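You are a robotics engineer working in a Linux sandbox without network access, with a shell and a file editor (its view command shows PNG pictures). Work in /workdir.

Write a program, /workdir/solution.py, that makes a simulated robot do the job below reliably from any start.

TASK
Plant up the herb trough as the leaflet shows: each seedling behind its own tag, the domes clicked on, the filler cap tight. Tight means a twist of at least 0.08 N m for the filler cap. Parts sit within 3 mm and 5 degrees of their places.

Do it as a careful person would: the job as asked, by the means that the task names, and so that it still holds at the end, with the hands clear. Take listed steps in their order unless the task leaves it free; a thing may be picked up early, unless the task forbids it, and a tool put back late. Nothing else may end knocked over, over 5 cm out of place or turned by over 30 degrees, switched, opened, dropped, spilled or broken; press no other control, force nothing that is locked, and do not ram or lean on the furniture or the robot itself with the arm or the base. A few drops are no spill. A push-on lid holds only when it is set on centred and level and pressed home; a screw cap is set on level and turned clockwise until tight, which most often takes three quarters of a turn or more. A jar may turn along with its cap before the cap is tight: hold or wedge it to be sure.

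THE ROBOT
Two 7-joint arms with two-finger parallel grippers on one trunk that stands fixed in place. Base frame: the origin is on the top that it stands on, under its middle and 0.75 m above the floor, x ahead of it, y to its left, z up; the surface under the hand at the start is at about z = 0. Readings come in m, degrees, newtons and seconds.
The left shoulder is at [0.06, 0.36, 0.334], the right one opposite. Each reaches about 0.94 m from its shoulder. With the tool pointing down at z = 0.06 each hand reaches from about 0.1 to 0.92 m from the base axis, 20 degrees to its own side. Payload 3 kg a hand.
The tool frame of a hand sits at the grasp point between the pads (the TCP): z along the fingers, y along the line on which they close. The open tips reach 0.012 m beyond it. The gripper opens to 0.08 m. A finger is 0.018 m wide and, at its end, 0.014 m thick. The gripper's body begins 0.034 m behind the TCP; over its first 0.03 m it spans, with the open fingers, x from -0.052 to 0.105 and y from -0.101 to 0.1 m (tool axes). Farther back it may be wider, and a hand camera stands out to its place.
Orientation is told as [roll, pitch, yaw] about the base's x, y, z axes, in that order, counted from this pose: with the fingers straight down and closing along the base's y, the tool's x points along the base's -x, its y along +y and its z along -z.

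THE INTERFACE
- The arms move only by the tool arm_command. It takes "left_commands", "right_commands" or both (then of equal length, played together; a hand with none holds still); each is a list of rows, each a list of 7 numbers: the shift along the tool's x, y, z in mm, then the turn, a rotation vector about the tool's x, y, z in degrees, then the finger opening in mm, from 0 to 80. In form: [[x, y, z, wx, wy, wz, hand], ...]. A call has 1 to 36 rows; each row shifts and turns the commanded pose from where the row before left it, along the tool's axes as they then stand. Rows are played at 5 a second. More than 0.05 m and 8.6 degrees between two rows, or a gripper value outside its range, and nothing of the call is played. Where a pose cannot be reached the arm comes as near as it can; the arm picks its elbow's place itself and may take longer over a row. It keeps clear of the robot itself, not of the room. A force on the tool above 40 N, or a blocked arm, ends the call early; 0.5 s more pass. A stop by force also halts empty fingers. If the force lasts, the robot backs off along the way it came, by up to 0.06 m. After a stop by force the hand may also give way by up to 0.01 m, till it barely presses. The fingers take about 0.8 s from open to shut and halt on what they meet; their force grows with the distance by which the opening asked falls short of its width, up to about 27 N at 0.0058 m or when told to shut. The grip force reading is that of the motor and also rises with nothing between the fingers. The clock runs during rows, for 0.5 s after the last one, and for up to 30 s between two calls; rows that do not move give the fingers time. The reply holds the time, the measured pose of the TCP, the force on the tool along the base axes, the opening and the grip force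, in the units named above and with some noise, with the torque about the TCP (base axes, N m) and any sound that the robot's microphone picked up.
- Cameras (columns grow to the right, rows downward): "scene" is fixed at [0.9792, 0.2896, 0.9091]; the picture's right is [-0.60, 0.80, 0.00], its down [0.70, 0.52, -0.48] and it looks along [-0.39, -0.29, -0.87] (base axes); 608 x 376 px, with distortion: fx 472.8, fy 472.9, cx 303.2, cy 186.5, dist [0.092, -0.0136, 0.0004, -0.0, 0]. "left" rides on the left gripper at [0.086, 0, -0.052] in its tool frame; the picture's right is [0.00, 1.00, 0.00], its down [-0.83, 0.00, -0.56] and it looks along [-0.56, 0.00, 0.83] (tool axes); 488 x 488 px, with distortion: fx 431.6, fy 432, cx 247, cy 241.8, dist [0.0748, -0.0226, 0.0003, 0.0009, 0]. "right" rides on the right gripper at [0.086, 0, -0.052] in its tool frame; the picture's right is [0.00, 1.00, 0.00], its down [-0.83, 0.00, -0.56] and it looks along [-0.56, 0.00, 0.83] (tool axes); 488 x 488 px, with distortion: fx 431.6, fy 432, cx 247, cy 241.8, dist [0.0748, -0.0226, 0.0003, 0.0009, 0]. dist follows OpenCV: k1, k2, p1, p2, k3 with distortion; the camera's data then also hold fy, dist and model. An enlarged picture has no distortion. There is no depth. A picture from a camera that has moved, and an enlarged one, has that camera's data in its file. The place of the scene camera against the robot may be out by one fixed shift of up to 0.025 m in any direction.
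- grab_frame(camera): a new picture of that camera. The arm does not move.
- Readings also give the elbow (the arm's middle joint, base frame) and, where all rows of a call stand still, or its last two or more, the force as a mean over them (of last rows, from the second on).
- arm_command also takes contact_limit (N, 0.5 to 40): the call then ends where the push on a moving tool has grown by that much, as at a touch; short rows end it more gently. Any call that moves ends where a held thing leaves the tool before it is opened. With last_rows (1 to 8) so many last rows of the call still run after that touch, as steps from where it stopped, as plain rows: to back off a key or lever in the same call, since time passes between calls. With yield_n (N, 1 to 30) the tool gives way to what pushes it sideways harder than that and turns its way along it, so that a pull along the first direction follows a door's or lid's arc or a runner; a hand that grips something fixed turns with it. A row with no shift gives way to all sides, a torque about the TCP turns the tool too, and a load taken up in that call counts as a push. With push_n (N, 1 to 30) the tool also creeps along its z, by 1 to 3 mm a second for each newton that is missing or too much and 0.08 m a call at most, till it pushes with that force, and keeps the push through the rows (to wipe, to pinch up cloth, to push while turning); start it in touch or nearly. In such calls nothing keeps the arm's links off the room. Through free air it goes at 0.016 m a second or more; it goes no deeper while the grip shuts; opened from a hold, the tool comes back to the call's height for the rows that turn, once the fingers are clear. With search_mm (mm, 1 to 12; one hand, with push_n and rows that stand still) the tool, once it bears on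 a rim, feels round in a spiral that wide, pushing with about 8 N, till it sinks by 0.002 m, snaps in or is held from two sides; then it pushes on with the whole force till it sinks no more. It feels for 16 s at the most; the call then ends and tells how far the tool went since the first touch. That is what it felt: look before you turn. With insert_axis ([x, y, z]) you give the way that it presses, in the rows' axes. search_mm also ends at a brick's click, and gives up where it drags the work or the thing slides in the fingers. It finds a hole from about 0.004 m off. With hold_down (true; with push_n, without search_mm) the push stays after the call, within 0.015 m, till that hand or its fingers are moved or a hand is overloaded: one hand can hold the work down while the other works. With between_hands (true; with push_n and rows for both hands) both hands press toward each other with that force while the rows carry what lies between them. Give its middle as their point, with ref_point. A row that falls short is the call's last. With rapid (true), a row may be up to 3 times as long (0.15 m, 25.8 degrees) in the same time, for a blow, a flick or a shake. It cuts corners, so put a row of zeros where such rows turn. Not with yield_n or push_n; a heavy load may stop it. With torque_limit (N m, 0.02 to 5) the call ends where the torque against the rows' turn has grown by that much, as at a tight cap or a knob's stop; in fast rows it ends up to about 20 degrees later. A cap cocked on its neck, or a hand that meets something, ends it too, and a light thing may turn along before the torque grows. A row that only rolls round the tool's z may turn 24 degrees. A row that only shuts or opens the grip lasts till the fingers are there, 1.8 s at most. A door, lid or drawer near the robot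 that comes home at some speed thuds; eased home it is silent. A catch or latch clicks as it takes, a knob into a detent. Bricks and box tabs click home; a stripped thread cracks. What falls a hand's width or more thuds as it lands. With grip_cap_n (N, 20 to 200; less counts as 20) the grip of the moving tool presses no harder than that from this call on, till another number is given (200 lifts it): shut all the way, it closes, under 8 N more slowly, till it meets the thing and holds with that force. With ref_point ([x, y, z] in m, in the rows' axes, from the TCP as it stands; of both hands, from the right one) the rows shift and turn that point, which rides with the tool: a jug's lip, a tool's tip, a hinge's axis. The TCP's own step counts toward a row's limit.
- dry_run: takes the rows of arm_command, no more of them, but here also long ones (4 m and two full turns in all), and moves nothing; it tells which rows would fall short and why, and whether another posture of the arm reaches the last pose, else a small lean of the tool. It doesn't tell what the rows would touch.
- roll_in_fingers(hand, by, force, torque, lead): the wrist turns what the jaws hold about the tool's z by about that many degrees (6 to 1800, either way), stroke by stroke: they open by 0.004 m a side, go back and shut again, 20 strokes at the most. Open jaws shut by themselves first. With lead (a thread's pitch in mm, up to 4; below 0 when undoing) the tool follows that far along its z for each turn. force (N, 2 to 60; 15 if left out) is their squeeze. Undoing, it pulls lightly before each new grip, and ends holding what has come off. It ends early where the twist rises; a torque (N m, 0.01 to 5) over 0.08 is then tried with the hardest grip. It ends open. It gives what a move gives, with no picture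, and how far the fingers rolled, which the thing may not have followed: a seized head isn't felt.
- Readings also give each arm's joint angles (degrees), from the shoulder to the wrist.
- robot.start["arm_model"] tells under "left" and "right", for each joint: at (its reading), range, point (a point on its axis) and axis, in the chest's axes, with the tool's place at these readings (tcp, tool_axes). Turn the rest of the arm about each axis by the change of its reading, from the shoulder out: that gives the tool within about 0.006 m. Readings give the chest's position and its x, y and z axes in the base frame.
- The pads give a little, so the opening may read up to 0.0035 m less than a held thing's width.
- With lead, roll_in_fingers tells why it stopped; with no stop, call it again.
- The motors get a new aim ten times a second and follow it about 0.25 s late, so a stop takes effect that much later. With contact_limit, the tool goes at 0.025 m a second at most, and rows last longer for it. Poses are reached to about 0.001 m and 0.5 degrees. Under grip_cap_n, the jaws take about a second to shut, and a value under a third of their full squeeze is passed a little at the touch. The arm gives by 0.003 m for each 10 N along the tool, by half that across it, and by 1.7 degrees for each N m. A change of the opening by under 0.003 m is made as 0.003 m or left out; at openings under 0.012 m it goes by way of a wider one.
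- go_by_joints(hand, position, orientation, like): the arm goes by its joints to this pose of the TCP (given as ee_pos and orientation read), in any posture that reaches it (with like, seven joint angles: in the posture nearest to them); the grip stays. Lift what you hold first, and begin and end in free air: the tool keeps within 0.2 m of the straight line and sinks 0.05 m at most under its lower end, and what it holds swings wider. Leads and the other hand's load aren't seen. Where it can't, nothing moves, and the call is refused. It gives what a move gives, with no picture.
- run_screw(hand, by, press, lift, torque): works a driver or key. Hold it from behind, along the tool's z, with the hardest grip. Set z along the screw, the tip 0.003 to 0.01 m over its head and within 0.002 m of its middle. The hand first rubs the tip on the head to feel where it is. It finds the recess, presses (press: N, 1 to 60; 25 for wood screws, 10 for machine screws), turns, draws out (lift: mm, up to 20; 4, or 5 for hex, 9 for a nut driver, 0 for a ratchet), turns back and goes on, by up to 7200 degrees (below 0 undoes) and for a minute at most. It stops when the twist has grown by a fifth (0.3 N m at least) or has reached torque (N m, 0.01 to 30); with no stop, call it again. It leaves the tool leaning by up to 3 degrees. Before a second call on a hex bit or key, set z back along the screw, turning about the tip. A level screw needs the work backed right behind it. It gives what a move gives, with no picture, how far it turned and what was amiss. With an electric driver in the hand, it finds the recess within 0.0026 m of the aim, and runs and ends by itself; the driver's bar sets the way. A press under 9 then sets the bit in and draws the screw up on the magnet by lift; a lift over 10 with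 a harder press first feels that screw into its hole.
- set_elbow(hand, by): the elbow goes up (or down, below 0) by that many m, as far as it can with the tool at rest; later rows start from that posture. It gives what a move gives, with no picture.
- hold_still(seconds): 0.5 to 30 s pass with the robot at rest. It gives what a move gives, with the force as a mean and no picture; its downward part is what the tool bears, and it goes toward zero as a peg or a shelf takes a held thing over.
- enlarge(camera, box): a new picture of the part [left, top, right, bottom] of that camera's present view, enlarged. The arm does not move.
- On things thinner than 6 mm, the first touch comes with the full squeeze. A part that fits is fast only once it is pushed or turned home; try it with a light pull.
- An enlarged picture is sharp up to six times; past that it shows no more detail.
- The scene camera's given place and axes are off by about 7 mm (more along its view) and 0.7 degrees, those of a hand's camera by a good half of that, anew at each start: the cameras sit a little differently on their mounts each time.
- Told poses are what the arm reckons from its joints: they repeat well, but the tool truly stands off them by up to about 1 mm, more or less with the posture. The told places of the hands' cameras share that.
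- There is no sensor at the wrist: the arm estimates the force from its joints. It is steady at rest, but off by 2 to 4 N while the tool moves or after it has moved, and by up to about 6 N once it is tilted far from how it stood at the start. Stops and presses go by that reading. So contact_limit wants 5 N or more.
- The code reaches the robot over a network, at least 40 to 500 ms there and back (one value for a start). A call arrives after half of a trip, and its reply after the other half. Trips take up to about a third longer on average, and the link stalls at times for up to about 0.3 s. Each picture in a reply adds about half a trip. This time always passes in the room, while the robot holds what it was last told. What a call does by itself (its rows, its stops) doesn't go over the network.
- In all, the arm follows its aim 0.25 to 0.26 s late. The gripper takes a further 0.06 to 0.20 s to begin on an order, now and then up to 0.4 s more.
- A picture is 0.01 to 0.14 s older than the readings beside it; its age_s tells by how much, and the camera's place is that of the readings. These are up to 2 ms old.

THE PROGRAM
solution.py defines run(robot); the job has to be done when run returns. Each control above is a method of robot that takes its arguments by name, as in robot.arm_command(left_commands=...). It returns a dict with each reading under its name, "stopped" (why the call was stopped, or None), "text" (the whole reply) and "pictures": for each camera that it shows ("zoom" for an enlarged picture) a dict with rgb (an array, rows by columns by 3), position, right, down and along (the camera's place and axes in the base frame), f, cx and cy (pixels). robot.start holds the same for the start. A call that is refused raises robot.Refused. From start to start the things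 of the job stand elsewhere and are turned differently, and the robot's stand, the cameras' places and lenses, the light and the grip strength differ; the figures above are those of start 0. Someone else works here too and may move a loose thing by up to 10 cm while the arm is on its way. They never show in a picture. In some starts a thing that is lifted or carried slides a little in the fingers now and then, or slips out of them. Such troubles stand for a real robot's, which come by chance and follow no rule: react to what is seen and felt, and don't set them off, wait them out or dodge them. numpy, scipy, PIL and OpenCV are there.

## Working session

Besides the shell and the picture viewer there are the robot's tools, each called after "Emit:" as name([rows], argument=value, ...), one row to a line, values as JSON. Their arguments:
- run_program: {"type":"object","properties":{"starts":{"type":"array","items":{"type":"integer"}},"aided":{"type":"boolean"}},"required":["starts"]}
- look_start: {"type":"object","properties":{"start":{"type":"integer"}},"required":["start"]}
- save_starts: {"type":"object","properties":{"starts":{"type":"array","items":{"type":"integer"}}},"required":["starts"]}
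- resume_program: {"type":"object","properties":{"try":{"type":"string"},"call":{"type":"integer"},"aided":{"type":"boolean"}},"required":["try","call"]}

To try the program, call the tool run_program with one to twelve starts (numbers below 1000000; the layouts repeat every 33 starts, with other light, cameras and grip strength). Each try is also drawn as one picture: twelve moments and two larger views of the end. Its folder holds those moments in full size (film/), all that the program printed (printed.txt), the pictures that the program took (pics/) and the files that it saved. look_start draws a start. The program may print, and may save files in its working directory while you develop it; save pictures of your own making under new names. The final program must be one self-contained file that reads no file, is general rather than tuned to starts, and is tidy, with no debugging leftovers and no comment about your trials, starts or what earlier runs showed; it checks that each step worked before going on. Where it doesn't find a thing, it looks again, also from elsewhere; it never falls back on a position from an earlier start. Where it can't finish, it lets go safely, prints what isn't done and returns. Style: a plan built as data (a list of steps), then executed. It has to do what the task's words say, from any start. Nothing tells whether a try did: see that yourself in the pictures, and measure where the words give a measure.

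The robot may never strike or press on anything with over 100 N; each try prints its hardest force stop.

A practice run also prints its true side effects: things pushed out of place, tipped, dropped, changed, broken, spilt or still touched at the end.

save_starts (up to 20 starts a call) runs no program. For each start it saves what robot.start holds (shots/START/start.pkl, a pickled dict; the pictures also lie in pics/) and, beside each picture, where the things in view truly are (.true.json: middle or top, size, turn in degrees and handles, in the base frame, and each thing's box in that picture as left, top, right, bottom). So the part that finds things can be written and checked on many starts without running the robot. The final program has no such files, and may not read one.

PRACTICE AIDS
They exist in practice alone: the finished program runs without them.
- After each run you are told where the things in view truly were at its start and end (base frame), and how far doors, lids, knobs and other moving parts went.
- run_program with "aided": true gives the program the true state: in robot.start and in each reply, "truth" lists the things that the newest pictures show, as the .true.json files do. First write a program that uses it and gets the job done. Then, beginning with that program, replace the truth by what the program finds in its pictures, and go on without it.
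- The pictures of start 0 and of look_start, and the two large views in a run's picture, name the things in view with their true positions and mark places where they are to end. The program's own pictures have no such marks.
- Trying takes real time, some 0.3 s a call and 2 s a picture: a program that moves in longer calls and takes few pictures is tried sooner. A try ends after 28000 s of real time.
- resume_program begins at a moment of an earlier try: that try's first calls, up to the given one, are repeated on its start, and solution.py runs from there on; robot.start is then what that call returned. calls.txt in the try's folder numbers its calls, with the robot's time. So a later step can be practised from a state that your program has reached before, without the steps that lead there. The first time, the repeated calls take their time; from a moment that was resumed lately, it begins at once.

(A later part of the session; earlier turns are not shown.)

```bash
cd /workdir && cat src/c_vision.py
```

```text
# ---------------------------------------------------------------- pictures

def camera_pose(picture):
    pose = shift(*(1000 * np.asarray(picture["position"])))
    axes = np.column_stack([picture["right"], picture["down"], picture["along"]])
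    pose[:3, :3] = Rotation.from_matrix(axes).as_matrix()
    return pose


def sampled(image, pixels):
    """The image's values at a table of pixel positions."""
    return cv2.remap(image, pixels.astype(np.float32), None, cv2.INTER_LINEAR,
                     borderMode=cv2.BORDER_REPLICATE)


class View:
    """One picture of a hand camera."""

    def __init__(self, picture, trim, fingers):
        self.picture, self.fingers = picture, fingers
        self.rgb = picture["rgb"].astype(np.float32) + 12
        self.log = np.log(self.rgb)
        self.told = camera_pose(picture)
        self.pose = self.told @ trim
        self.eye = self.pose[:3, 3]
        self.slopes = {}

    def project(self, points, camera=None):
        local = carry(inv(self.pose if camera is None else camera), points)
        x, y = np.clip(local[:, :2] / np.maximum(local[:, 2:], 1.0), -9, 9).T
        lens = self.picture
        k1, k2, p1, p2, k3 = lens.get("dist", np.zeros(5))
        r2 = np.minimum(x * x + y * y, 1.0)
        bulge = 1 + r2 * (k1 + r2 * (k2 + r2 * k3)) + 2 * p1 * y + 2 * p2 * x
        return np.c_[lens["cx"] + lens["f"] * (x * bulge + p2 * r2),
                     lens["cy"] + lens.get("fy", lens["f"]) * (y * bulge + p1 * r2)]

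    def onto(self, pixels, height):
        """The points at that height which show at these pixels."""
        lens = self.picture
        flat = (np.reshape(pixels, (-1, 1, 2)) - (lens["cx"], lens["cy"])) / lens["f"]
        flat = cv2.undistortPoints(flat, np.eye(3), lens.get("dist"))[:, 0]
        lines = np.c_[flat, np.ones(len(flat))] @ self.pose[:3, :3].T
        return self.eye + lines * (height - self.eye[2]) / np.minimum(lines[:, 2:], -0.05)

    @cached_property
    def colours(self):
        """Each pixel's paint values; the wood's yellow tells how washed out the picture is."""
        soft = cv2.GaussianBlur(self.log, (0, 0), 0.8)
        hues, light = soft[..., ::2] - soft[..., 1:2], soft.mean(axis=2)
        vividness = np.clip(np.percentile(hues[..., 1], 15) / -0.4, 0.7, 1.1)
        return np.dstack([hues / vividness, light - np.median(light)])

    def painted(self, paint):
        """1 where the picture has that paint, else 0."""
        return cv2.inRange(self.colours, *np.array(PAINTS[paint], float)) & 1

    def scale(self, point):
        """Pixels for each mm at that point."""
        return self.picture["f"] / max(carry(inv(self.pose), point)[2], 60.0)

    def off_axis(self, point):
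        x, y, z = carry(inv(self.pose), point)
        return heading((z, np.hypot(x, y)))

    def shows(self, points, others=()):
        """Which points lie in the picture, hidden neither by the fingers nor by other things."""
        pixels = self.project(points)
        free = ((pixels > 4) & (pixels < np.array(self.rgb.shape[1::-1]) - 5)).all(axis=1)
        for finger in self.fingers:
            free &= finger.entry(self.eye, points, 0.0) > 0
        for other in others:
            back = inv(other.pose)
            eye, local = carry(back, self.eye), carry(back, points)
            lines = (local - eye) / norm(local - eye, axis=1, keepdims=True)
            near = norm(np.cross(lines, other.shape.middle - eye), axis=1) < other.shape.radius
            for solid in other.shape.solids if near.any() else ():
                free[near] &= solid.entry(eye, local[near], 1.5) > -5
        return free

    def slope(self, blur):
        """Steps of the log colours across columns and rows, at that blur."""
        if blur not in self.slopes:
            soft = cv2.GaussianBlur(self.log, (0, 0), blur) * 2.5 * np.hypot(blur, 1)
            self.slopes[blur] = [np.gradient(soft, axis=a).astype(np.float32) for a in (1, 0)]
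        return self.slopes[blur]


class Outline:
    """Points along the edges that a shape at some pose should show in a view."""

    def __init__(self, view, shape, pose, others):
        self.view, self.scale = view, view.scale(carry(pose, shape.middle))
        loops = list(shape.marks)
        for solid in shape.solids:
            if solid.tint is not None:
                pixels = view.project(carry(pose, solid.points)).astype(np.float32)
                rim = cv2.convexHull(pixels, returnPoints=False).ravel()
                loops.append(Loop(solid.points[rim], solid.tint, owner=solid))
        spacing = np.clip(shape.radius * self.scale / 22, 2.0, 7.0)
        parts = [self.along(shape, pose, spacing / (3 if loop.tint is MINT else 1), loop)
                 for loop in loops]
        points, normals, tints, doubts = (np.concatenate(column) for column in zip(*parts))
        shown = view.shows(carry(pose, points), others)
        self.seen = float(shown.sum() / max(len(shown), 1))
        self.points, self.normals, self.tints = points[shown], normals[shown], tints[shown]
        self.doubts = doubts[shown]
        self.pixels = view.project(carry(pose, self.points))
        self.found, self.contrast = self.pixels, np.zeros(len(self.points))

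    def along(self, shape, pose, spacing, loop):
        """Points on a loop, with outward normals, tints and the width of wall seen beside them."""
        def project(points):
            return self.view.project(carry(pose, points))

        pixels = project(loop.points)
        sides = np.roll(pixels, -1, axis=0) - pixels
        edges = np.roll(loop.points, -1, axis=0) - loop.points
        lengths = np.minimum(norm(sides, axis=1), 2 * self.scale * norm(edges, axis=1)) + 1e-6
        stations = np.interp(np.arange(spacing / 2, lengths.sum(), spacing),
                             np.r_[0, lengths.cumsum()], np.arange(len(pixels) + 1))
        index = stations.astype(int)
        points = loop.points[index] + (stations - index)[:, None] * edges[index]
        ahead = project(points + 1e-3 * edges[index]) - project(points)
        sense = np.sign(np.sum(pixels[:, 0] * sides[:, 1] - pixels[:, 1] * sides[:, 0]))
        normals = sense * ahead[:, ::-1] * (1, -1) / (norm(ahead, axis=1, keepdims=True) + 1e-12)
        wall = project(points - (0, 0, loop.wall)) - project(points)
        doubts = np.sum(wall * normals, axis=1).clip(0, None) / self.scale + 0.4 * (loop.tint is GLASS)
        eye, free = carry(inv(pose), self.view.eye), np.ones(len(points), bool)
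        for solid in shape.solids:
            if solid is not loop.owner:
                entry = solid.entry(eye, points, -0.2)
                free &= np.isinf(entry) if solid.tint is loop.tint else entry > 0
        return points[free], normals[free], np.tile(loop.tint, (free.sum(), 1, 1)), doubts[free]

    def slide(self, reach):
        """Matches the outline as a whole, at its best shift within that many mm."""
        if len(self.points) < 8:
            return 0.0
        blur = int(np.ceil(reach * self.scale / 9))
        steps = np.arange(-9, 10) * reach * self.scale / 9
        shifts = np.array([s for s in itertools.product(steps, steps) if norm(s) <= steps[-1]])
        drops = 0
        for slope, normal in zip(self.view.slope(blur), self.normals.T):
            values = sampled(slope, self.pixels[:, None] + shifts)
            drops = drops - values @ (self.tints * normal[:, None, None]).swapaxes(1, 2)
        merits = np.tanh(2 * np.maximum(drops[..., 0], drops[..., 1])).clip(-0.3, None).mean(axis=0)
        self.found = self.pixels + shifts[merits.argmax()]
        self.contrast = np.ones(len(self.points))
        return float(merits.max())

    def snap(self, reach):
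        """Matches each point to the best edge within that many mm across the outline."""
        reach = max(2.0, reach * self.scale)
        across = np.arange(-2 * int(reach + 4), 2 * int(reach + 4) + 1) / 2
        grid = self.pixels[:, None] + across[:, None] * self.normals[:, None]
        sideways = (self.normals[:, ::-1] * (1, -1))[:, None]
        colours = sum(sampled(self.view.rgb, grid + k * sideways) for k in (-1, 0, 1))
        slopes = gaussian_filter1d(colours, 2, axis=1, order=1) / colours.mean(1, keepdims=True)
        drops = (-7 * slopes @ self.tints.swapaxes(1, 2)).max(axis=2)
        before, here, after = drops[:, :-2], drops[:, 1:-1], drops[:, 2:]
        across = across[1:-1]
        peaks = (here > before) & (here >= after) & (here > 0) & (abs(across) <= reach)
        merits = peaks * np.tanh(2 * here) * np.exp(-(across / reach) ** 2)
        best = np.arange(len(here)), merits.argmax(axis=1)
        bend = np.minimum(before - 2 * here + after, -1e-6)
        offsets = np.where(peaks, across + (before - after) / bend / 4, 0)[best]
        self.found = self.pixels + offsets[:, None] * self.normals
        self.contrast = (peaks * here)[best]

    def misses(self, pose, camera=None):
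        """How far each point lies from its match, in mm."""
        pixels = self.view.project(carry(pose, self.points), camera)
        return np.sum((pixels - self.found) * self.normals, axis=1) / self.scale

    def weights(self, misses, reach):
        """Weak and stray matches count less, and one outline counts like a dozen measurements."""
        trust = np.clip(self.contrast / 0.4, 0, 1) ** 2
        trust = trust / (1 + (misses / max(reach / 3, 0.6 / self.scale)) ** 2)
        return np.sqrt(trust * 12 / max(len(trust), 60)) / (0.1 + 0.15 / self.scale + self.doubts / 2)

    def agreement(self, pose, camera=None):
        """The share of the outline that lies on a clear edge, with all its sides counted alike."""
        close = abs(self.misses(pose, camera)) < 0.4 + 0.7 / self.scale + self.doubts
        sides = np.round(np.arctan2(*self.normals.T) * 4 / np.pi).astype(int) % 8
        shares = 1 / (np.bincount(sides)[sides] + len(sides) / 10)
        return float(np.average(close * np.clip(self.contrast / 0.2 - 0.6, 0, 1), weights=shares))


def leeway(position, angle, axes=np.eye(4), pivot=(0, 0, 0)):
    """Weighs a pose's change: how far its pivot may be off along and about each of the axes."""
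    sigmas = np.r_[np.broadcast_to(position, 3), np.broadcast_to(angle, 3)]
    lever = np.eye(6)
    lever[:3, 3:] = np.radians(np.cross(np.eye(3), pivot)).T
    return np.kron(np.eye(2), axes[:3, :3].T) @ lever / sigmas[:, None]


def descend(misses, weights, prior, start, rounds=4):
    """Robust Gauss-Newton steps on misses(x), with x drawn toward zero by the prior."""
    x = np.array(start, float)
    for _ in range(rounds):
        now = misses(x)
        rates = np.column_stack([(misses(x + 0.01 * e) - now) / 0.01 for e in np.eye(len(x))])
        w = weights(now)
        x -= np.linalg.lstsq(np.vstack([rates * w[:, None], prior]), np.r_[now * w, prior @ x],
                             rcond=None)[0]
    return x


@dataclass
class Sighting:
    shape: Shape
    pose: np.ndarray
    outline: Outline
    score: float = 0.0


def score_of(sighting):
    return sighting.score


def fit(view, shape, guess, prior, others=(), reach=0.0):
    """The pose near the guess at which the shape's edges lie best on those in the picture."""
    x, pose = np.zeros(6), guess
    for match, span_mm in [(Outline.slide, reach)] * bool(reach) + [
            (Outline.snap, mm) for mm in (3.0, 2.0, 1.2, 0.8)]:
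        outline = Outline(view, shape, pose, others)
        if len(outline.points) < 8:
            return Sighting(shape, guess, outline)
        match(outline, span_mm)
        loose = 9 * span_mm if match is Outline.slide else span_mm
        x = descend(lambda step: outline.misses(nudged(guess, step)),
                    lambda misses: outline.weights(misses, loose), prior, x, 3)
        pose = nudged(guess, x)
    return Sighting(shape, pose, outline, outline.agreement(pose))


def fit_afresh(view, shape, guess, prior, others, reach):
    """The best fit from several depths, for a guess that may be well off."""
    ray = (guess[:3, 3] - view.eye) / norm(guess[:3, 3] - view.eye)
    depths = (0, -9, 9) if shape.radius > 100 else (0,)
    roughs = [fit(view, shape, shift(*depth * ray) @ guess, prior, others, reach) for depth in depths]
    return max((fit(view, shape, rough.pose, prior, others) for rough in roughs), key=score_of)


def camera_trim(sightings):
    """The camera's offset from its told place, and the pose, that best explain the sightings."""
    outlines, first = [sighting.outline for sighting in sightings], sightings[0].pose
    cuts = np.cumsum([len(outline.points) for outline in outlines])[:-1]

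    def misses(x):
        return np.concatenate([outline.misses(nudged(first, x[:6]),
                                              outline.view.told @ nudged(np.eye(4), x[6:]))
                               for outline in outlines])

    def weights(values):
        return np.concatenate([outline.weights(part, reach)
                               for outline, part in zip(outlines, np.split(values, cuts))])

    x, prior = np.zeros(12), np.diag(1 / np.array([30] * 6 + [4, 4, 8] + [0.5] * 3))
    for reach in (100, 3, 1):
        x = descend(misses, weights, prior, x)
    pose, trim = nudged(first, x[:6]), nudged(np.eye(4), x[6:])
    if min(outline.agreement(pose, outline.view.told @ trim) for outline in outlines) < 0.55:
        raise Trouble("the views of the deck do not agree")
    return trim, pose


# ---------------------------------------------------------------- finding things

FLOOR = 5.0  # height of the trays' floors above the table


def rested(shape, pose):
    """The pose moved up or down until the thing touches the ground."""
    if shape is DECK:
        return pose
    return shift(z=FLOOR * (shape is not TROUGH) - carry(pose, shape.corners)[:, 2].min()) @ pose


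def resting_leeway(shape, pose):
    """How a loose thing may be placed, given the way in which it rests."""
    if shape is DECK:
        return leeway(20, 8)
    if shape is TROUGH:
        return leeway((15, 15, 3), (0.1, 0.1, 10))
    if tilt_of(pose) > 45:
        return leeway((15, 15, 4), (0.5, 7, 15), turn(z=heading(pose[:, 2])))
    return leeway((15, 15, 0.15 if RACK.solids[0] in shape.solids else 3), (0.7, 0.7, 10))


def oblong_guesses(view, kind):
    """Poses that put a corner of the thing on a corner of a large area of its paint."""
    base = 20.0 if kind.shape is DECK else 0.0
    scale = view.picture["f"] / (view.eye[2] - base - kind.level)
    mask = cv2.morphologyEx(view.painted(kind.paint), cv2.MORPH_OPEN, np.ones((3, 3)))
    mask = cv2.morphologyEx(mask, cv2.MORPH_CLOSE, np.ones((5, 5)))
    half = kind.shape.corners.max(axis=0)
    for contour in cv2.findContours(mask, cv2.RETR_EXTERNAL, cv2.CHAIN_APPROX_SIMPLE)[0]:
        if cv2.contourArea(cv2.convexHull(contour)) < 6000 * scale ** 2:
            continue
        corners = view.onto(cv2.approxPolyDP(contour, 3, True), base + kind.level)
        guesses = []
        for a, b in zip(corners, np.roll(corners, -1, axis=0)):
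            for quarter in range(4) if norm(b - a) > 60 else ():
                along, across = half[quarter % 2], half[1 - quarter % 2]
                guesses += [(kind.shape, shift(*end[:2], base) @ turn(z=heading(b - a))
                             @ shift(way * along, across) @ turn(z=90 * quarter))
                            for end, way in ((a, 1), (b, -1))]
        yield guesses


def patch_guesses(view, kind, others):
    """For each patch of the thing's paint, the ways in which it could stand or lie there."""
    size = kind.patch * view.picture["f"] / (view.eye[2] - kind.level)
    mask = view.painted(kind.paint).astype(np.float32)
    bumps = cv2.GaussianBlur(mask, (0, 0), 0.7 * size) - cv2.GaussianBlur(mask, (0, 0), 1.6 * size)
    peaks = np.argwhere((bumps > 0.03) & (bumps == cv2.dilate(bumps, np.ones((int(2 * size),) * 2))))
    peaks = sorted(peaks, key=lambda peak: -bumps[tuple(peak)])
    if kind.standing:
        rests = [(kind.standing, shift(z=6) @ turn(z=yaw)) for yaw in range(0, 180, 15)]
        fallen = shift(z=FLOOR + 1.5) @ turn(y=90) @ turn(z=90)
    else:
        rests = [(kind.shape, shift(z=FLOOR))]
        fallen = shift(z=FLOOR + kind.shape.corners[:, 0].max()) @ turn(y=90)
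    rests += [(kind.shape, turn(z=yaw) @ fallen) for yaw in range(0, 360, 20)]
    for peak in peaks[:8]:
        guesses = []
        for shape, rest in rests:
            mark = carry(rest, [0, 0, kind.level])
            guesses.append((shape, shift(*(view.onto(peak[::-1], mark[2])[0] - mark)) @ rest))
        if view.shows(carry(guesses[0][1], [[0, 0, kind.level]]), others)[0]:
            yield guesses


def overlap(a, b):
    """Whether the middle of either thing lies within the other's bounds."""
    for one, other in ((a, b), (b, a)):
        middle = carry(inv(other.pose) @ one.pose, one.shape.middle) - other.shape.middle
        if np.all(abs(middle) < other.shape.corners.max(axis=0) - other.shape.middle + 4):
            return True
    return False


def paint_share(sighting, kind):
    """How much of the part that should bear the kind's paint does so."""
    view = sighting.outline.view
    pixels = view.project(carry(sighting.pose, sighting.shape.solids[0].points))
    area = np.zeros(view.rgb.shape[:2], np.uint8)
    cv2.fillConvexPoly(area, cv2.convexHull(pixels.round().astype(np.int32)), 1)
    return float((area & view.painted(kind.paint)).sum() / max(area.sum(), 1))


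def credit(sighting, kind):
    """How much speaks for a new sighting; 0 if it is not to be believed."""
    outline, paint = sighting.outline, paint_share(sighting, kind)
    clear = outline.normals[outline.contrast > 0.2]
    cornered = np.linalg.eigvalsh(clear.T @ clear)[0] > 4
    least = 0.75 if kind.patch else 0.1 if kind.shape is LEAFLET else 0.45
    if sighting.score < 0.62 or outline.seen < least or paint < 0.1 or not cornered:
        return 0.0
    return sighting.score + 0.3 * outline.seen + 0.5 * paint


def search(view, kind, others):
    """Believable sightings of that kind in a picture taken from above, with their credit."""
    def promise(guess):
        outline = Outline(view, *guess, ())
        return outline.slide(reach) * min(1.0, 0.5 + outline.seen)

    reach, found = 9.0 if kind.patch else 14.0, []
    for guesses in patch_guesses(view, kind, others) if kind.patch else oblong_guesses(view, kind):
        tries = []
        for shape, pose in sorted(guesses, key=promise)[-3:]:
            pose = fit(view, shape, pose, resting_leeway(shape, pose), others, reach).pose
            tries.append(fit(view, shape, pose, resting_leeway(shape, pose), others))
        found += [(credit(sighting, kind), kind, sighting) for sighting in tries]
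    return [entry for entry in found if entry[0]]


class Scene:
    """What is known of the things on the table."""

    def __init__(self):
        self.things = [Thing(kind, kind.shape) for kind in KINDS.values()
                       for _ in range(len(HOLES) if kind.name in ("pot", "dome") else 1)]
        self.trough, self.deck, self.leaflet = self.things[:3]
        self.spots = []  # where round things have stood, so the ground is flat

    def known(self, *but):
        return [thing for thing in self.things if thing.pose is not None and thing not in but]

    def missing(self):
        return [thing for thing in self.things if thing.pose is None]

    def obstacles(self, *but):
        return np.vstack([np.empty((0, 3))] + [carry(thing.pose, thing.shape.skin)
                                               for thing in self.known(*but)])

    def put(self, thing, pose):
        """Notes a thing's pose; the seated deck takes along all that is seated."""
        if thing is self.deck and thing.state == "seated":
            for rider in self.known(thing):
                if rider.state == "seated" or rider is self.trough:
                    rider.pose = pose @ inv(thing.pose) @ rider.pose
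        thing.pose = pose

    def vacate(self, thing):
        """Notes what a thing leaves behind as it is picked up: its rack, or a flat spot."""
        if thing.shape is thing.kind.standing:
            self.things.append(Thing(thing.kind, RACK, thing.pose, "fixed"))
            thing.shape = thing.kind.shape
        elif thing.shape is not DECK and tilt_of(thing.pose) < 5 and thing.pose[2, 3] < 10:
            self.spots.append(thing.pose[:3, 3])

    def free_spots(self, thing):
        around = self.obstacles(thing)
        return [spot for spot in self.spots if norm((around - spot)[:, :2], axis=1).min() > 42]

    def follow(self, view, thing):
        """Looks for a loose thing where it was last seen."""
        guess = rested(thing.shape, thing.pose)
        return fit_afresh(view, thing.shape, guess, resting_leeway(thing.shape, guess),
                          self.known(thing), reach=14)

    def take_in(self, *views):
        """Checks on the loose things that these pictures from above show, and finds missing ones."""
        for view, thing in itertools.product(views, self.things):
            if thing.pose is not None and thing.state == "loose" and thing is not self.leaflet:
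                sighting = self.follow(view, thing)
                if sighting.outline.seen > 0.8 and credit(sighting, thing.kind):
                    thing.pose = sighting.pose
                elif sighting.outline.seen > 0.8 and view.off_axis(thing.pose[:3, 3]) < 20:
                    thing.pose = None
        for small in (False, True):
            kinds = [kind for kind in KINDS.values() if bool(kind.patch) == small
                     and any(thing.kind is kind for thing in self.missing())]
            found = [entry for view in views for kind in kinds
                     for entry in search(view, kind, self.known())]
            for _, kind, sighting in sorted(found, key=lambda entry: -entry[0]):
                thing = next((thing for thing in self.missing() if thing.kind is kind), None)
                if thing and not any(overlap(sighting, other) for other in self.known()):
                    thing.shape, thing.pose = sighting.shape, sighting.pose
```

```bash
cd /workdir && cat src/d_arm.py
```

```text
# ---------------------------------------------------------------- arms

WRIST_MIDDLE = {"left": -45.0, "right": 45.0}
WRIST_SWING = 150.0
STRETCH = (235.0, 712.0)


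def finger_points(width, side, margin):
    y = np.array([-margin, 14 + margin, 25 + margin]) + width / 2
    return np.vstack([box((-9 - margin, 9 + margin), side * y[:2], (12 + margin,)),
                      box((-11 - margin, 11 + margin), side * y[::2], (-22, -34))])


def hand_boxes(width):
    """Low and high corners of boxes round the fingers, gripper, camera and wrist (tool frame)."""
    y = width / 2
    fingers = [np.sort([(-9, side * y, top), (9, side * (y + thick), bottom)], axis=0)
               for side in (-1, 1) for thick, top, bottom in ((14, 12, -6), (19, -6, -14),
                                                              (25, -14, -34))]
    return [*fingers, [(-21, -103, -110), (21, 103, -34)], [(-52, -18, -110), (-28, 18, -45)],
            [(21, -22, -110), (112, 22, -48)], [(-65, -65, -290), (65, 65, -110)]]


def clearance(pose, boxes, obstacles):
    """Least distance from these boxes of a hand at that pose to the obstacles, up to 30 mm."""
    points = carry(inv(pose), obstacles)
    points = points[np.all((points > np.min(boxes, axis=(0, 1)) - 30)
                           & (points < np.max(boxes, axis=(0, 1)) + 30), axis=1)]
    gaps = [np.maximum(low - points, points - high) for low, high in np.array(boxes)]
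    return min((norm(gap.clip(0, None), axis=1) + gap.max(axis=1).clip(None, 0)).min(initial=30.0)
               for gap in gaps)


class Arm:
    """One arm with its gripper and camera."""

    def __init__(self, robot, side):
        self.robot, self.side = robot, side
        self.read(robot.start)
        self.opening = 80.0
        self.shoulder = 1000 * np.add(robot.start["chest position"],
                                      robot.start["arm_model"][side]["point"][0])
        self.rest = shift(400, 1.55 * self.shoulder[1], 360) @ DOWN
        self.mount = inv(self.pose) @ camera_pose(robot.start["pictures"][side])
        self.trim = None  # how the camera truly sits against its told place
        self.load, self.grasp = None, None  # the held thing, and its pose in the tool frame
        self.origin = None  # where it was taken from

    def read(self, reply):
        roll, pitch, yaw = reply[self.side + "_orientation"]
        self.pose = (shift(*(1000 * np.array(reply[self.side + "_ee_pos"])))
                     @ turn(z=yaw) @ turn(y=pitch) @ turn(x=roll) @ DOWN)
        self.force = np.array(reply[self.side + "_contact_force"])
        self.width = 1000 * reply[self.side + "_grip_width"]
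        self.stopped = reply["stopped"] or ""
        self.text = reply["text"]

    def look(self):
        picture = self.robot.grab_frame(camera=self.side)["pictures"][self.side]
        self.pose = camera_pose(picture) @ inv(self.mount)
        if self.load:
            self.load.pose = self.pose @ self.grasp
        margin, trim = (7.0, np.eye(4)) if self.trim is None else (0.7, self.trim)
        fingers = [Solid(carry(self.pose, finger_points(self.width, side, margin)))
                   for side in (-1, 1)]
        return View(picture, trim, fingers)

    def azimuth(self, pose):
        return heading(pose[:3, 3] - self.shoulder)

    def facing(self, point, yaw, pitch, distance):
        """The tool pose from which the camera looks at that point."""
        tool = turn(z=yaw) @ turn(y=pitch) @ DOWN
        return shift(*(point - carry(tool @ self.mount, [0, 0, distance]))) @ tool

    def above(self, point, distance):
        """The tool pose from which the camera looks down at that point as steeply as it can."""
        ground = np.r_[point[:2], 0.0]
        poses = [self.facing(ground, heading(ground - self.shoulder), tilt_of(self.mount) + slant,
                             distance) for slant in (0, -10, 10, -20, 20, -30, 30, -40)]
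        return min(poses, key=lambda pose: max(self.strain(pose), 0.8))

    def wrist_turn(self, pose):
        """Roughly how far the last joint stands from the middle of its range."""
        return wrapped(yaw_of(pose @ DOWN) - self.azimuth(pose) - WRIST_MIDDLE[self.side])

    def strain(self, pose):
        """0 for a pose that is easy to reach, 1 or more at the arm's limits."""
        to_shoulder = self.shoulder - carry(pose, [0, 0, -207])
        along = to_shoulder @ pose[:3, 2]
        stretch = np.hypot(along, norm(to_shoulder - along * pose[:3, 2]) - 88)
        return max(abs(2 * (stretch - STRETCH[0]) / np.ptp(STRETCH) - 1) ** 4,
                   (self.wrist_turn(pose) / WRIST_SWING) ** 2)

    def between(self, start, goal, step, ease=False):
        """Poses on the way to the goal, turning the way round that the wrist allows."""
        leans = [lean_and_yaw(pose @ DOWN)[0] for pose in (start, goal)]
        yaws = [self.wrist_turn(pose) + self.azimuth(pose) + WRIST_MIDDLE[self.side]
                for pose in (start, goal)]
        way = goal[:3, 3] - start[:3, 3]
        angle = abs(yaws[1] - yaws[0]) + norm(leans[1] - leans[0])
        rows = max(norm(way) / step, angle / min(8.0, step), 1e-3)
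        shares = np.linspace(0, 1, int(np.ceil(rows * (np.pi / 2 if ease else 1))) + 1)[1:]
        if ease:
            shares = (1 - np.cos(np.pi * shares)) / 2
        return [shift(*(start[:3, 3] + s * way)) @ turn(*(leans[0] + s * (leans[1] - leans[0])))
                @ turn(z=yaws[0] + s * (yaws[1] - yaws[0])) @ DOWN for s in shares]

    def route(self, goals, step, ease=False):
        """Poses through the goals; the last lies whole mm and half degrees away, as the arm moves."""
        last = goals[-1]
        whole = np.r_[(last - self.pose)[:3, 3].round(), (2 * turn_of(last @ inv(self.pose))).round() / 2]
        poses = [self.pose]
        for goal in [*goals[:-1], nudged(self.pose, whole)]:
            poses += self.between(poses[-1], goal, step, ease)
        return poses[1:]

    def commands(self, start, poses):
        steps = [inv(a) @ b for a, b in zip([start, *poses], poses)]
        rows = [[*map(float, step[:3, 3]), *map(float, turn_of(step)), self.opening] for step in steps]
        return {self.side + "_commands": rows}

    def can_reach(self, *goals):
        poses = [self.pose]
        for goal in goals:
            poses += self.between(poses[-1], goal, 40.0)[::-3][::-1]
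        return "fall short" not in self.robot.dry_run(**self.commands(self.pose, poses[1:]))["text"]

    def play(self, poses, **options):
        """Goes through these poses, until something stops the arm."""
        poses = [self.pose, *poses]
        for first in range(0, len(poses) - 1, 36):
            commands = self.commands(poses[first], poses[first + 1:first + 37])
            self.read(self.robot.arm_command(**commands, **options))
            if self.stopped:
                break

    def move(self, *goals):
        """Moves through free air."""
        for _ in range(2):
            route = self.route(goals, 30.0 if self.load else 45.0, ease=True)
            self.play(route + route[-1:])
            goals, off = goals[-1:], inv(self.pose) @ goals[-1]
            if self.stopped or norm(off[:3, 3]) > 20 or norm(turn_of(off)) > 6:
                raise Trouble(self.stopped or f"the {self.side} hand fell short of its goal")
            if norm(off[:3, 3]) < 5 and norm(turn_of(off)) < 2:
                break

    def lower(self, goal, step, limit):
        """Moves slowly, and tells whether a push of so many newtons ended the move."""
        self.play(self.route([goal], step), contact_limit=limit)
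        return bool(self.stopped)

    def jiggle(self, reach, swing, force):
        """Presses lightly while circling and twisting a little, so that a part finds its way in."""
        shares = np.linspace(0, 1, 36)
        sizes = np.minimum(1.3 * shares, 5 * (1 - shares))
        self.play([self.pose @ shift(size * reach * np.cos(angle), size * reach * np.sin(angle))
                   @ turn(z=size * swing * np.sin(0.6 * angle))
                   for size, angle in zip(sizes, 7 * np.pi * shares)], push_n=force)

    def grip(self, opening):
        self.opening = float(opening)
        self.play([self.pose] * 3)
        if self.stopped:
            self.play([self.pose] * 3)
```

```bash
cd /workdir && cat -n src/e_job.py | sed -n 1,330p
```

```text
     1	
     2	
     3	# ---------------------------------------------------------------- the job
     4	
     5	@dataclass(frozen=True)
     6	class Hold:
     7	    """How a sort of part is held and set in."""
     8	    at: tuple  # the point on the part down to which the fingertips reach
     9	    openings: tuple  # of the fingers: coming, holding and letting go
    10	    width: float  # the opening that is read while it is held
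    11	    depth: float  # how far it sinks past what stands around its seat
    12	    play: float  # how far off its foot may be as it enters
    13	    spins: tuple = ()  # the tool's yaws on the part; none for a round part, which takes any
    14	    leans: tuple = (0,)  # the tool's tilts on the part, about the line on which the fingers close
    15	
    16	
    17	@dataclass(frozen=True)
    18	class Step:
    19	    """One part to be fitted."""
    20	    part: str
    21	    seat: tuple  # where it belongs: on the deck, or for the deck on the trough
    22	    hold: Hold
    23	    fasten: object  # the Job method that takes it the last stretch into its seat
    24	
    25	
    26	LOOKOUTS = (
    27	    (("right", 500, -140), ("right", 390, -330), ("right", 520, -450),
    28	     ("left", 470, 110), ("left", 510, 290)),
    29	    (("right", 270, -420), ("right", 640, -300), ("right", 380, -130), ("right", 620, -80)),
    30	    (("left", 330, 200), ("left", 620, 150), ("left", 560, 450), ("right", 520, -620)),
    31	)
    32	CALIBRATION_VIEWS = (  # each: choices of (wrist turn, pitch, distance)
    33	    ((0, 55, 260), (0, 45, 260), (0, 34, 300)),
    34	    ((75, 0, 230), (50, 0, 230), (50, 20, 230), (30, 30, 230)),
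    35	    ((-75, 0, 230), (-50, 0, 230), (-50, 20, 230), (-30, 30, 230)),
    36	    ((0, 20, 340), (0, 34, 360)),
    37	)
    38	ALL_ROUND = tuple(range(0, 360, 15))
    39	ATTEMPTS = 3
    40	
    41	
    42	def tool_on(pose, hold, spin, lean):
    43	    tips = 12 * np.cos(np.radians(lean)) + 9 * abs(np.sin(np.radians(lean)))
    44	    return pose @ shift(*hold.at) @ shift(z=tips) @ turn(z=spin) @ turn(y=lean) @ DOWN
    45	
    46	
    47	def swing_between(a, b):
    48	    """The angle between the z axes of two poses."""
    49	    return tilt_of(inv(a) @ b)
    50	
    51	
    52	class Job:
    53	    def __init__(self, robot):
    54	        self.robot, self.scene = robot, Scene()
    55	        self.arms = {side: Arm(robot, side) for side in ("left", "right")}
    56	
    57	    # ---- getting about
    58	
    59	    def travel(self, arm, goal):
    60	        """Goes up, across at the lowest height that clears all things, and down to the goal."""
    61	        boxes = hand_boxes(arm.opening if not arm.load else arm.width)
    62	        if arm.load:
    63	            corners = carry(arm.grasp, arm.load.shape.corners)
    64	            boxes.append([corners.min(axis=0), corners.max(axis=0)])
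    65	        obstacles = self.scene.obstacles(arm.load)
    66	        lowest = min(arm.pose[2, 3], goal[2, 3])
    67	        for height in np.arange(lowest, max(lowest, 420) + 1, 15):
    68	            start, end = (at_height(pose, max(height, pose[2, 3])) for pose in (arm.pose, goal))
    69	            if all(clearance(pose, boxes, obstacles) > 16
    70	                   for pose in [start] + arm.between(start, end, 20.0)):
    71	                break
    72	        arm.move(start, end, goal)
    73	
    74	    def call_on(self, arm):
    75	        """Takes the other arm out of this one's way."""
    76	        for other in self.arms.values():
    77	            if other is not arm and apart(other.pose, other.rest) > 30:
    78	                self.travel(other, other.rest)
    79	        return arm
    80	
    81	    def nearest_arm(self, pose):
    82	        return min(self.arms.values(), key=lambda arm: norm(pose[:3, 3] - arm.shoulder))
    83	
    84	    # ---- looking
    85	
    86	    def view_from_above(self, arm, point, height):
    87	        self.travel(self.call_on(arm), arm.above(np.asarray(point, float), height))
    88	        return arm.look()
    89	
    90	    def survey(self, wanted):
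    91	        """Looks over the table, from more and more places, until these things are found."""
    92	        for lookouts in LOOKOUTS:
    93	            if all(thing.pose is not None for thing in wanted):
    94	                break
    95	            self.scene.take_in(*[self.view_from_above(self.arms[side], (x, y), 500)
    96	                                 for side, x, y in lookouts])
    97	
    98	    def locate(self, thing):
    99	        """Makes sure of a thing's place from straight above it; searches for it if it is gone."""
   100	        for height in (330, 480, 330, 330):
   101	            self.survey([thing])
   102	            if thing.pose is None:
   103	                break
   104	            last = thing.pose
   105	            for extra in (0, 170):
   106	                view = self.view_from_above(self.nearest_arm(last), last[:3, 3], height + extra)
   107	                self.scene.take_in(view)
   108	                if thing.pose is not None:
   109	                    break
   110	            if thing.pose is not None and apart(thing.pose, last) < 40:
   111	                return
   112	        raise Trouble(f"the {thing.kind.name} is not to be seen")
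   113	
   114	    def calibrate(self, arm):
   115	        """Finds how the camera sits on its mount, from views of the deck from several sides."""
   116	        deck, sightings = self.scene.deck, []
   117	        middle = self.call_on(arm).azimuth(deck.pose) + WRIST_MIDDLE[arm.side] / 3
   118	        for choices in CALIBRATION_VIEWS:
   119	            poses = [arm.facing(deck.pose[:3, 3], middle + yaw, *rest) for yaw, *rest in choices]
   120	            for pose in [pose for pose in poses if arm.strain(pose) < 0.9][:1]:
   121	                self.travel(arm, pose)
   122	                sightings.append(fit_afresh(arm.look(), DECK, deck.pose, leeway(15, 1),
   123	                                            self.scene.known(deck, self.scene.trough), reach=16))
   124	        sightings = [sighting for sighting in sightings if sighting.score > 0.75]
   125	        if len(sightings) < 3:
   126	            raise Trouble("the deck is not where it was")
   127	        arm.trim, pose = camera_trim(sightings)
   128	        self.scene.put(deck, pose)
   129	
   130	    def sight_deck(self, view):
   131	        """Refreshes the seated deck's place from a close view."""
   132	        deck = self.scene.deck
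   133	        sighting = fit(view, DECK, deck.pose, leeway((3, 3, 0.4), (0.15, 0.15, 1.5)),
   134	                       self.scene.known(deck, self.scene.trough), reach=7)
   135	        if sighting.score < 0.5:
   136	            raise Trouble("the trough is not where it was")
   137	        self.scene.put(deck, sighting.pose)
   138	
   139	    def sight_load(self, arm, view):
   140	        """Refreshes how the held thing sits in the fingers."""
   141	        thing = arm.load
   142	        shape = PINCHED if thing.shape is SEEDLING else thing.shape
   143	        if arm.width < 1:
   144	            raise Trouble(f"the {thing.kind.name} has slipped out of the fingers")
   145	
   146	        def fit_from(pose, slides, swing):
   147	            pivot = arm.pose[:3, 3] - pose[:3, 3]
   148	            return fit(view, shape, pose, leeway(slides, (0.5, swing, 0.5), arm.pose, pivot))
   149	
   150	        best = fit_from(arm.pose @ arm.grasp, (0.3, 0.7, 0.8), 0.4)
   151	        if best.score < 0.85:
   152	            slips = [shift(z=-drop) @ arm.pose @ turn(y=swing) @ arm.grasp
   153	                     for drop in (-3, 0, 3, 6, 9) for swing in (0, -4, 4, -9, 9, -15, 15)]
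   154	            slips.sort(key=lambda pose: Outline(view, shape, pose, ()).slide(1.5))
   155	            slipped = max((fit_from(pose, (0.5, 0.5, 2), 2) for pose in slips[-3:]), key=score_of)
   156	            if slipped.score > best.score + 0.1 + swing_between(slipped.pose, best.pose) / 100:
   157	                best = slipped
   158	        if best.score < 0.35:
   159	            raise Trouble(f"the {thing.kind.name} is not to be seen in the fingers")
   160	        thing.pose, arm.grasp = best.pose, inv(arm.pose) @ best.pose
   161	
   162	    # ---- picking and setting down
   163	
   164	    def choose(self, thing, hold, targets, leans, shunned):
   165	        """An arm, the thing's pose in its fingers, and the thing's pose at one of the targets."""
   166	        around = self.scene.obstacles(thing)
   167	
   168	        def merit(arm, tool, opening):
   169	            strain = max(arm.strain(tool), arm.strain(shift(z=50) @ tool))
   170	            boxes = hand_boxes(opening)
   171	            lowest = min(carry(tool, box(*np.transpose(each)))[:, 2].min() for each in boxes)
   172	            if strain > 1.3 or tilt_of(tool @ DOWN) > 62 or lowest < FLOOR:
   173	                return -np.inf
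   174	            room = min(clearance(shift(z=up) @ tool, boxes, around) for up in (0, 25))
   175	            failed = sum(norm(turn_of(inv(pose) @ tool)) < 20 for pose in shunned)
   176	            return (min(room, 4 + room / 5) - 3 * strain - 4 * failed - tilt_of(tool @ DOWN) / 15
   177	                    - norm(tool[:3, 3] - arm.shoulder) / 150)
   178	
   179	        options, spins = [], hold.spins or ALL_ROUND
   180	        for arm, lean in itertools.product(self.arms.values(), leans):
   181	            picks = [tool_on(thing.pose, hold, spin, lean) for spin in spins]
   182	            picks = [(merit(arm, tool, hold.openings[0]), tool) for tool in picks]
   183	            for target in targets if max(m for m, _ in picks) > -np.inf else ():
   184	                places = [tool_on(target, hold, spin, lean) for spin in spins]
   185	                places = [(merit(arm, tool, hold.openings[2]), tool) for tool in places]
   186	                pairs = zip(picks, places) if hold.spins else itertools.product(picks, places)
   187	                options += [(a + b + min(a, b), arm, lean, pick, place)
   188	                            for (a, pick), (b, place) in pairs if a + b > -np.inf]
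   189	        beyond = set()
   190	        for _, arm, lean, pick, place in sorted(options, key=lambda option: -option[0]):
   191	            for tool in (pick, place) if not {id(pick), id(place)} & beyond else ():
   192	                if not self.call_on(arm).can_reach(shift(z=70) @ tool, tool):
   193	                    beyond.add(id(tool))
   194	            if not {id(pick), id(place)} & beyond:
   195	                if not hold.spins:
   196	                    thing.pose = pick @ inv(tool_on(np.eye(4), hold, 0, lean))
   197	                return arm, inv(pick) @ thing.pose, place @ inv(pick) @ thing.pose
   198	        raise Trouble(f"the {thing.kind.name} is out of reach")
   199	
   200	    def pick(self, arm, thing, hold, grasp):
   201	        """Takes the thing so that it sits at that pose in the tool frame, and lifts it."""
   202	        def aim():
   203	            sighting = self.scene.follow(arm.look(), thing)
   204	            if sighting.score < 0.5:
   205	                raise Trouble(f"the {thing.kind.name} is not where it was")
   206	            thing.pose = settled(sighting.pose, thing.pose, hold)
   207	            return thing.pose @ inv(grasp)
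   208	
   209	        coming, holding, _ = hold.openings
   210	        arm.opening = float(coming)
   211	        self.travel(arm, shift(z=55) @ thing.pose @ inv(grasp))
   212	        for height in (24, 0):
   213	            goal = aim()
   214	            if apart(goal, arm.pose) > 2.5:
   215	                arm.move(at_height(goal, arm.pose[2, 3]))
   216	            if arm.lower(shift(z=height) @ goal, 4.0, 8):
   217	                raise Trouble(f"the hand met something on its way to the {thing.kind.name}")
   218	        arm.grip(holding)
   219	        if abs(arm.width - hold.width) > 0.5 + min(2.5, hold.width / 2):
   220	            arm.grip(coming)
   221	            raise Trouble(f"the fingers did not close on the {thing.kind.name}")
   222	        arm.load, arm.origin, thing.state = thing, thing.pose, "held"
   223	        arm.grasp = shift(*carry(inv(arm.pose), goal[:3, 3]) * (1, 0, 1)) @ grasp
   224	        self.scene.vacate(thing)
   225	        arm.lower(shift(z=22) @ goal, 4.0, 30)
   226	        arm.move(shift(z=45) @ goal)
   227	        self.sight_load(arm, arm.look())
   228	
   229	    def let_go(self, arm, opening, rise=60):
   230	        """Opens the fingers and draws the hand straight up."""
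   231	        arm.grip(opening)
   232	        if arm.load:
   233	            arm.load.pose, arm.load.state, arm.load = arm.pose @ arm.grasp, "loose", None
   234	        arm.move(shift(z=rise) @ arm.pose)
   235	
   236	    def set_down(self, arm, target, hold):
   237	        """Stands the held thing on the ground at that pose."""
   238	        self.travel(arm, shift(z=35) @ target @ inv(arm.grasp))
   239	        for _ in range(2):
   240	            self.sight_load(arm, arm.look())
   241	            arm.move(shift(z=10) @ target @ inv(arm.grasp))
   242	        arm.lower(shift(z=-2) @ target @ inv(arm.grasp), 1.0, 6)
   243	        self.let_go(arm, hold.openings[0], 80)
   244	
   245	    def stand_up(self, thing, hold, shunned):
   246	        """Stands a thing that lies on its side on a free spot."""
   247	        spots = [shift(*spot) for spot in self.scene.free_spots(thing)]
   248	        arm, grasp, target = self.choose(thing, hold, spots, (45, 55, -45, -55), shunned)
   249	        self.get_ready(arm)
   250	        shunned.append(thing.pose @ inv(grasp))
   251	        self.pick(arm, thing, hold, grasp)
   252	        shunned.pop()
   253	        self.set_down(arm, target, hold)
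   254	
   255	    def get_ready(self, arm):
   256	        if self.call_on(arm).trim is None:
   257	            self.calibrate(arm)
   258	
   259	    # ---- fitting a part
   260	
   261	    def seat(self, step):
   262	        """The pose in which the step's part belongs; seedlings and domes go by their pot."""
   263	        scene = self.scene
   264	        if step.part == "deck":
   265	            return scene.trough.pose @ shift(*step.seat)
   266	        pose = scene.deck.pose @ shift(*step.seat)
   267	        for pot in scene.known():
   268	            if pot.shape is POT and pot.state == "seated" and apart(pot.pose, pose) < 10:
   269	                pose[:2, 3] = carry(pot.pose, [0, 0, 48])[:2]
   270	        return pose
   271	
   272	    def aim(self, arm, step, spin):
   273	        """Looks at the held part and at its seat, and gives the tool pose that would seat it."""
   274	        view, scene = arm.look(), self.scene
   275	        self.sight_load(arm, view)
   276	        if arm.load is not scene.deck:
   277	            self.sight_deck(view)
   278	        for pot in scene.known():
   279	            if pot.shape is POT and pot.state == "seated" and apart(pot.pose, self.seat(step)) < 10:
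   280	                sighting = fit(view, POT, pot.pose, leeway((1, 1, 0.1), 0.1),
   281	                               scene.known(pot, scene.trough))
   282	                if sighting.score > 0.6 and sighting.outline.seen > 0.25:
   283	                    pot.pose = sighting.pose
   284	        return self.seat(step) @ turn(z=spin) @ inv(arm.grasp)
   285	
   286	    def set_in(self, arm, step, spin):
   287	        depth = step.hold.depth
   288	        self.travel(arm, shift(z=depth + 25) @ self.seat(step) @ turn(z=spin) @ inv(arm.grasp))
   289	        for _ in range(4):
   290	            goal = self.aim(arm, step, spin)
   291	            over = shift(z=depth + 5) @ goal
   292	            off = (over @ arm.grasp - arm.load.pose)[:3, 3]
   293	            if norm(off[:2]) < step.hold.play and norm(off) < 3 and swing_between(over, arm.pose) < 1.2:
   294	                break
   295	            arm.move(over)
   296	        step.fasten(self, arm, goal, step.hold)
   297	
   298	    def rest_in(self, arm, goal, hold):
   299	        """Lowers a part until it rests in its seat."""
   300	        if not arm.lower(shift(z=7) @ goal, 3.0, 7):
   301	            arm.lower(shift(z=-1.5) @ goal, 1.0, 6)
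   302	        for reach in (2.5, 4.0):
   303	            if arm.pose[2, 3] - goal[2, 3] > 2.2:
   304	                arm.jiggle(reach, reach / 3, 6)
   305	        self.expect_at(arm, goal, 3.0)
   306	
   307	    def plant(self, arm, goal, hold):
   308	        """Lowers a seedling onto the floor of its pot without pressing it."""
   309	        arm.lower(shift(z=0.5) @ goal, 2.5, 6)
   310	        self.expect_at(arm, goal, 8.0)
   311	
   312	    def push_in(self, arm, goal, hold):
   313	        """Pushes a tag's stem down its socket, feeling for the slot if it meets the rim."""
   314	        if arm.lower(shift(z=hold.depth - 6) @ goal, 0.8, 6):
   315	            arm.play([arm.pose] * 3, push_n=10, search_mm=4)
   316	        self.expect_at(arm, goal, hold.depth - 2)
   317	        arm.lower(at_height(arm.pose, goal[2, 3] - 5), 1.2, 14)
   318	        self.expect_at(arm, goal, 8.0)
   319	
   320	    def click_on(self, arm, goal, hold):
   321	        """Presses a dome onto its pot, harder and harder until it is heard to snap."""
   322	        arm.lower(shift(z=14) @ goal, 4.0, 7)
   323	        self.expect_at(arm, goal, 18.0)
   324	        arm.lower(shift(z=-6) @ goal, 1.0, 20)
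   325	        for _ in range(5):
   326	            if "snap" in arm.text:
   327	                break
   328	            arm.play(arm.route([shift(z=-2) @ arm.pose], 0.7))
   329	        snapped = "snap" in arm.text
   330	        arm.play(arm.route([shift(z=GIVE * max(arm.force[2], 0.0)) @ arm.pose], 2.0))
```

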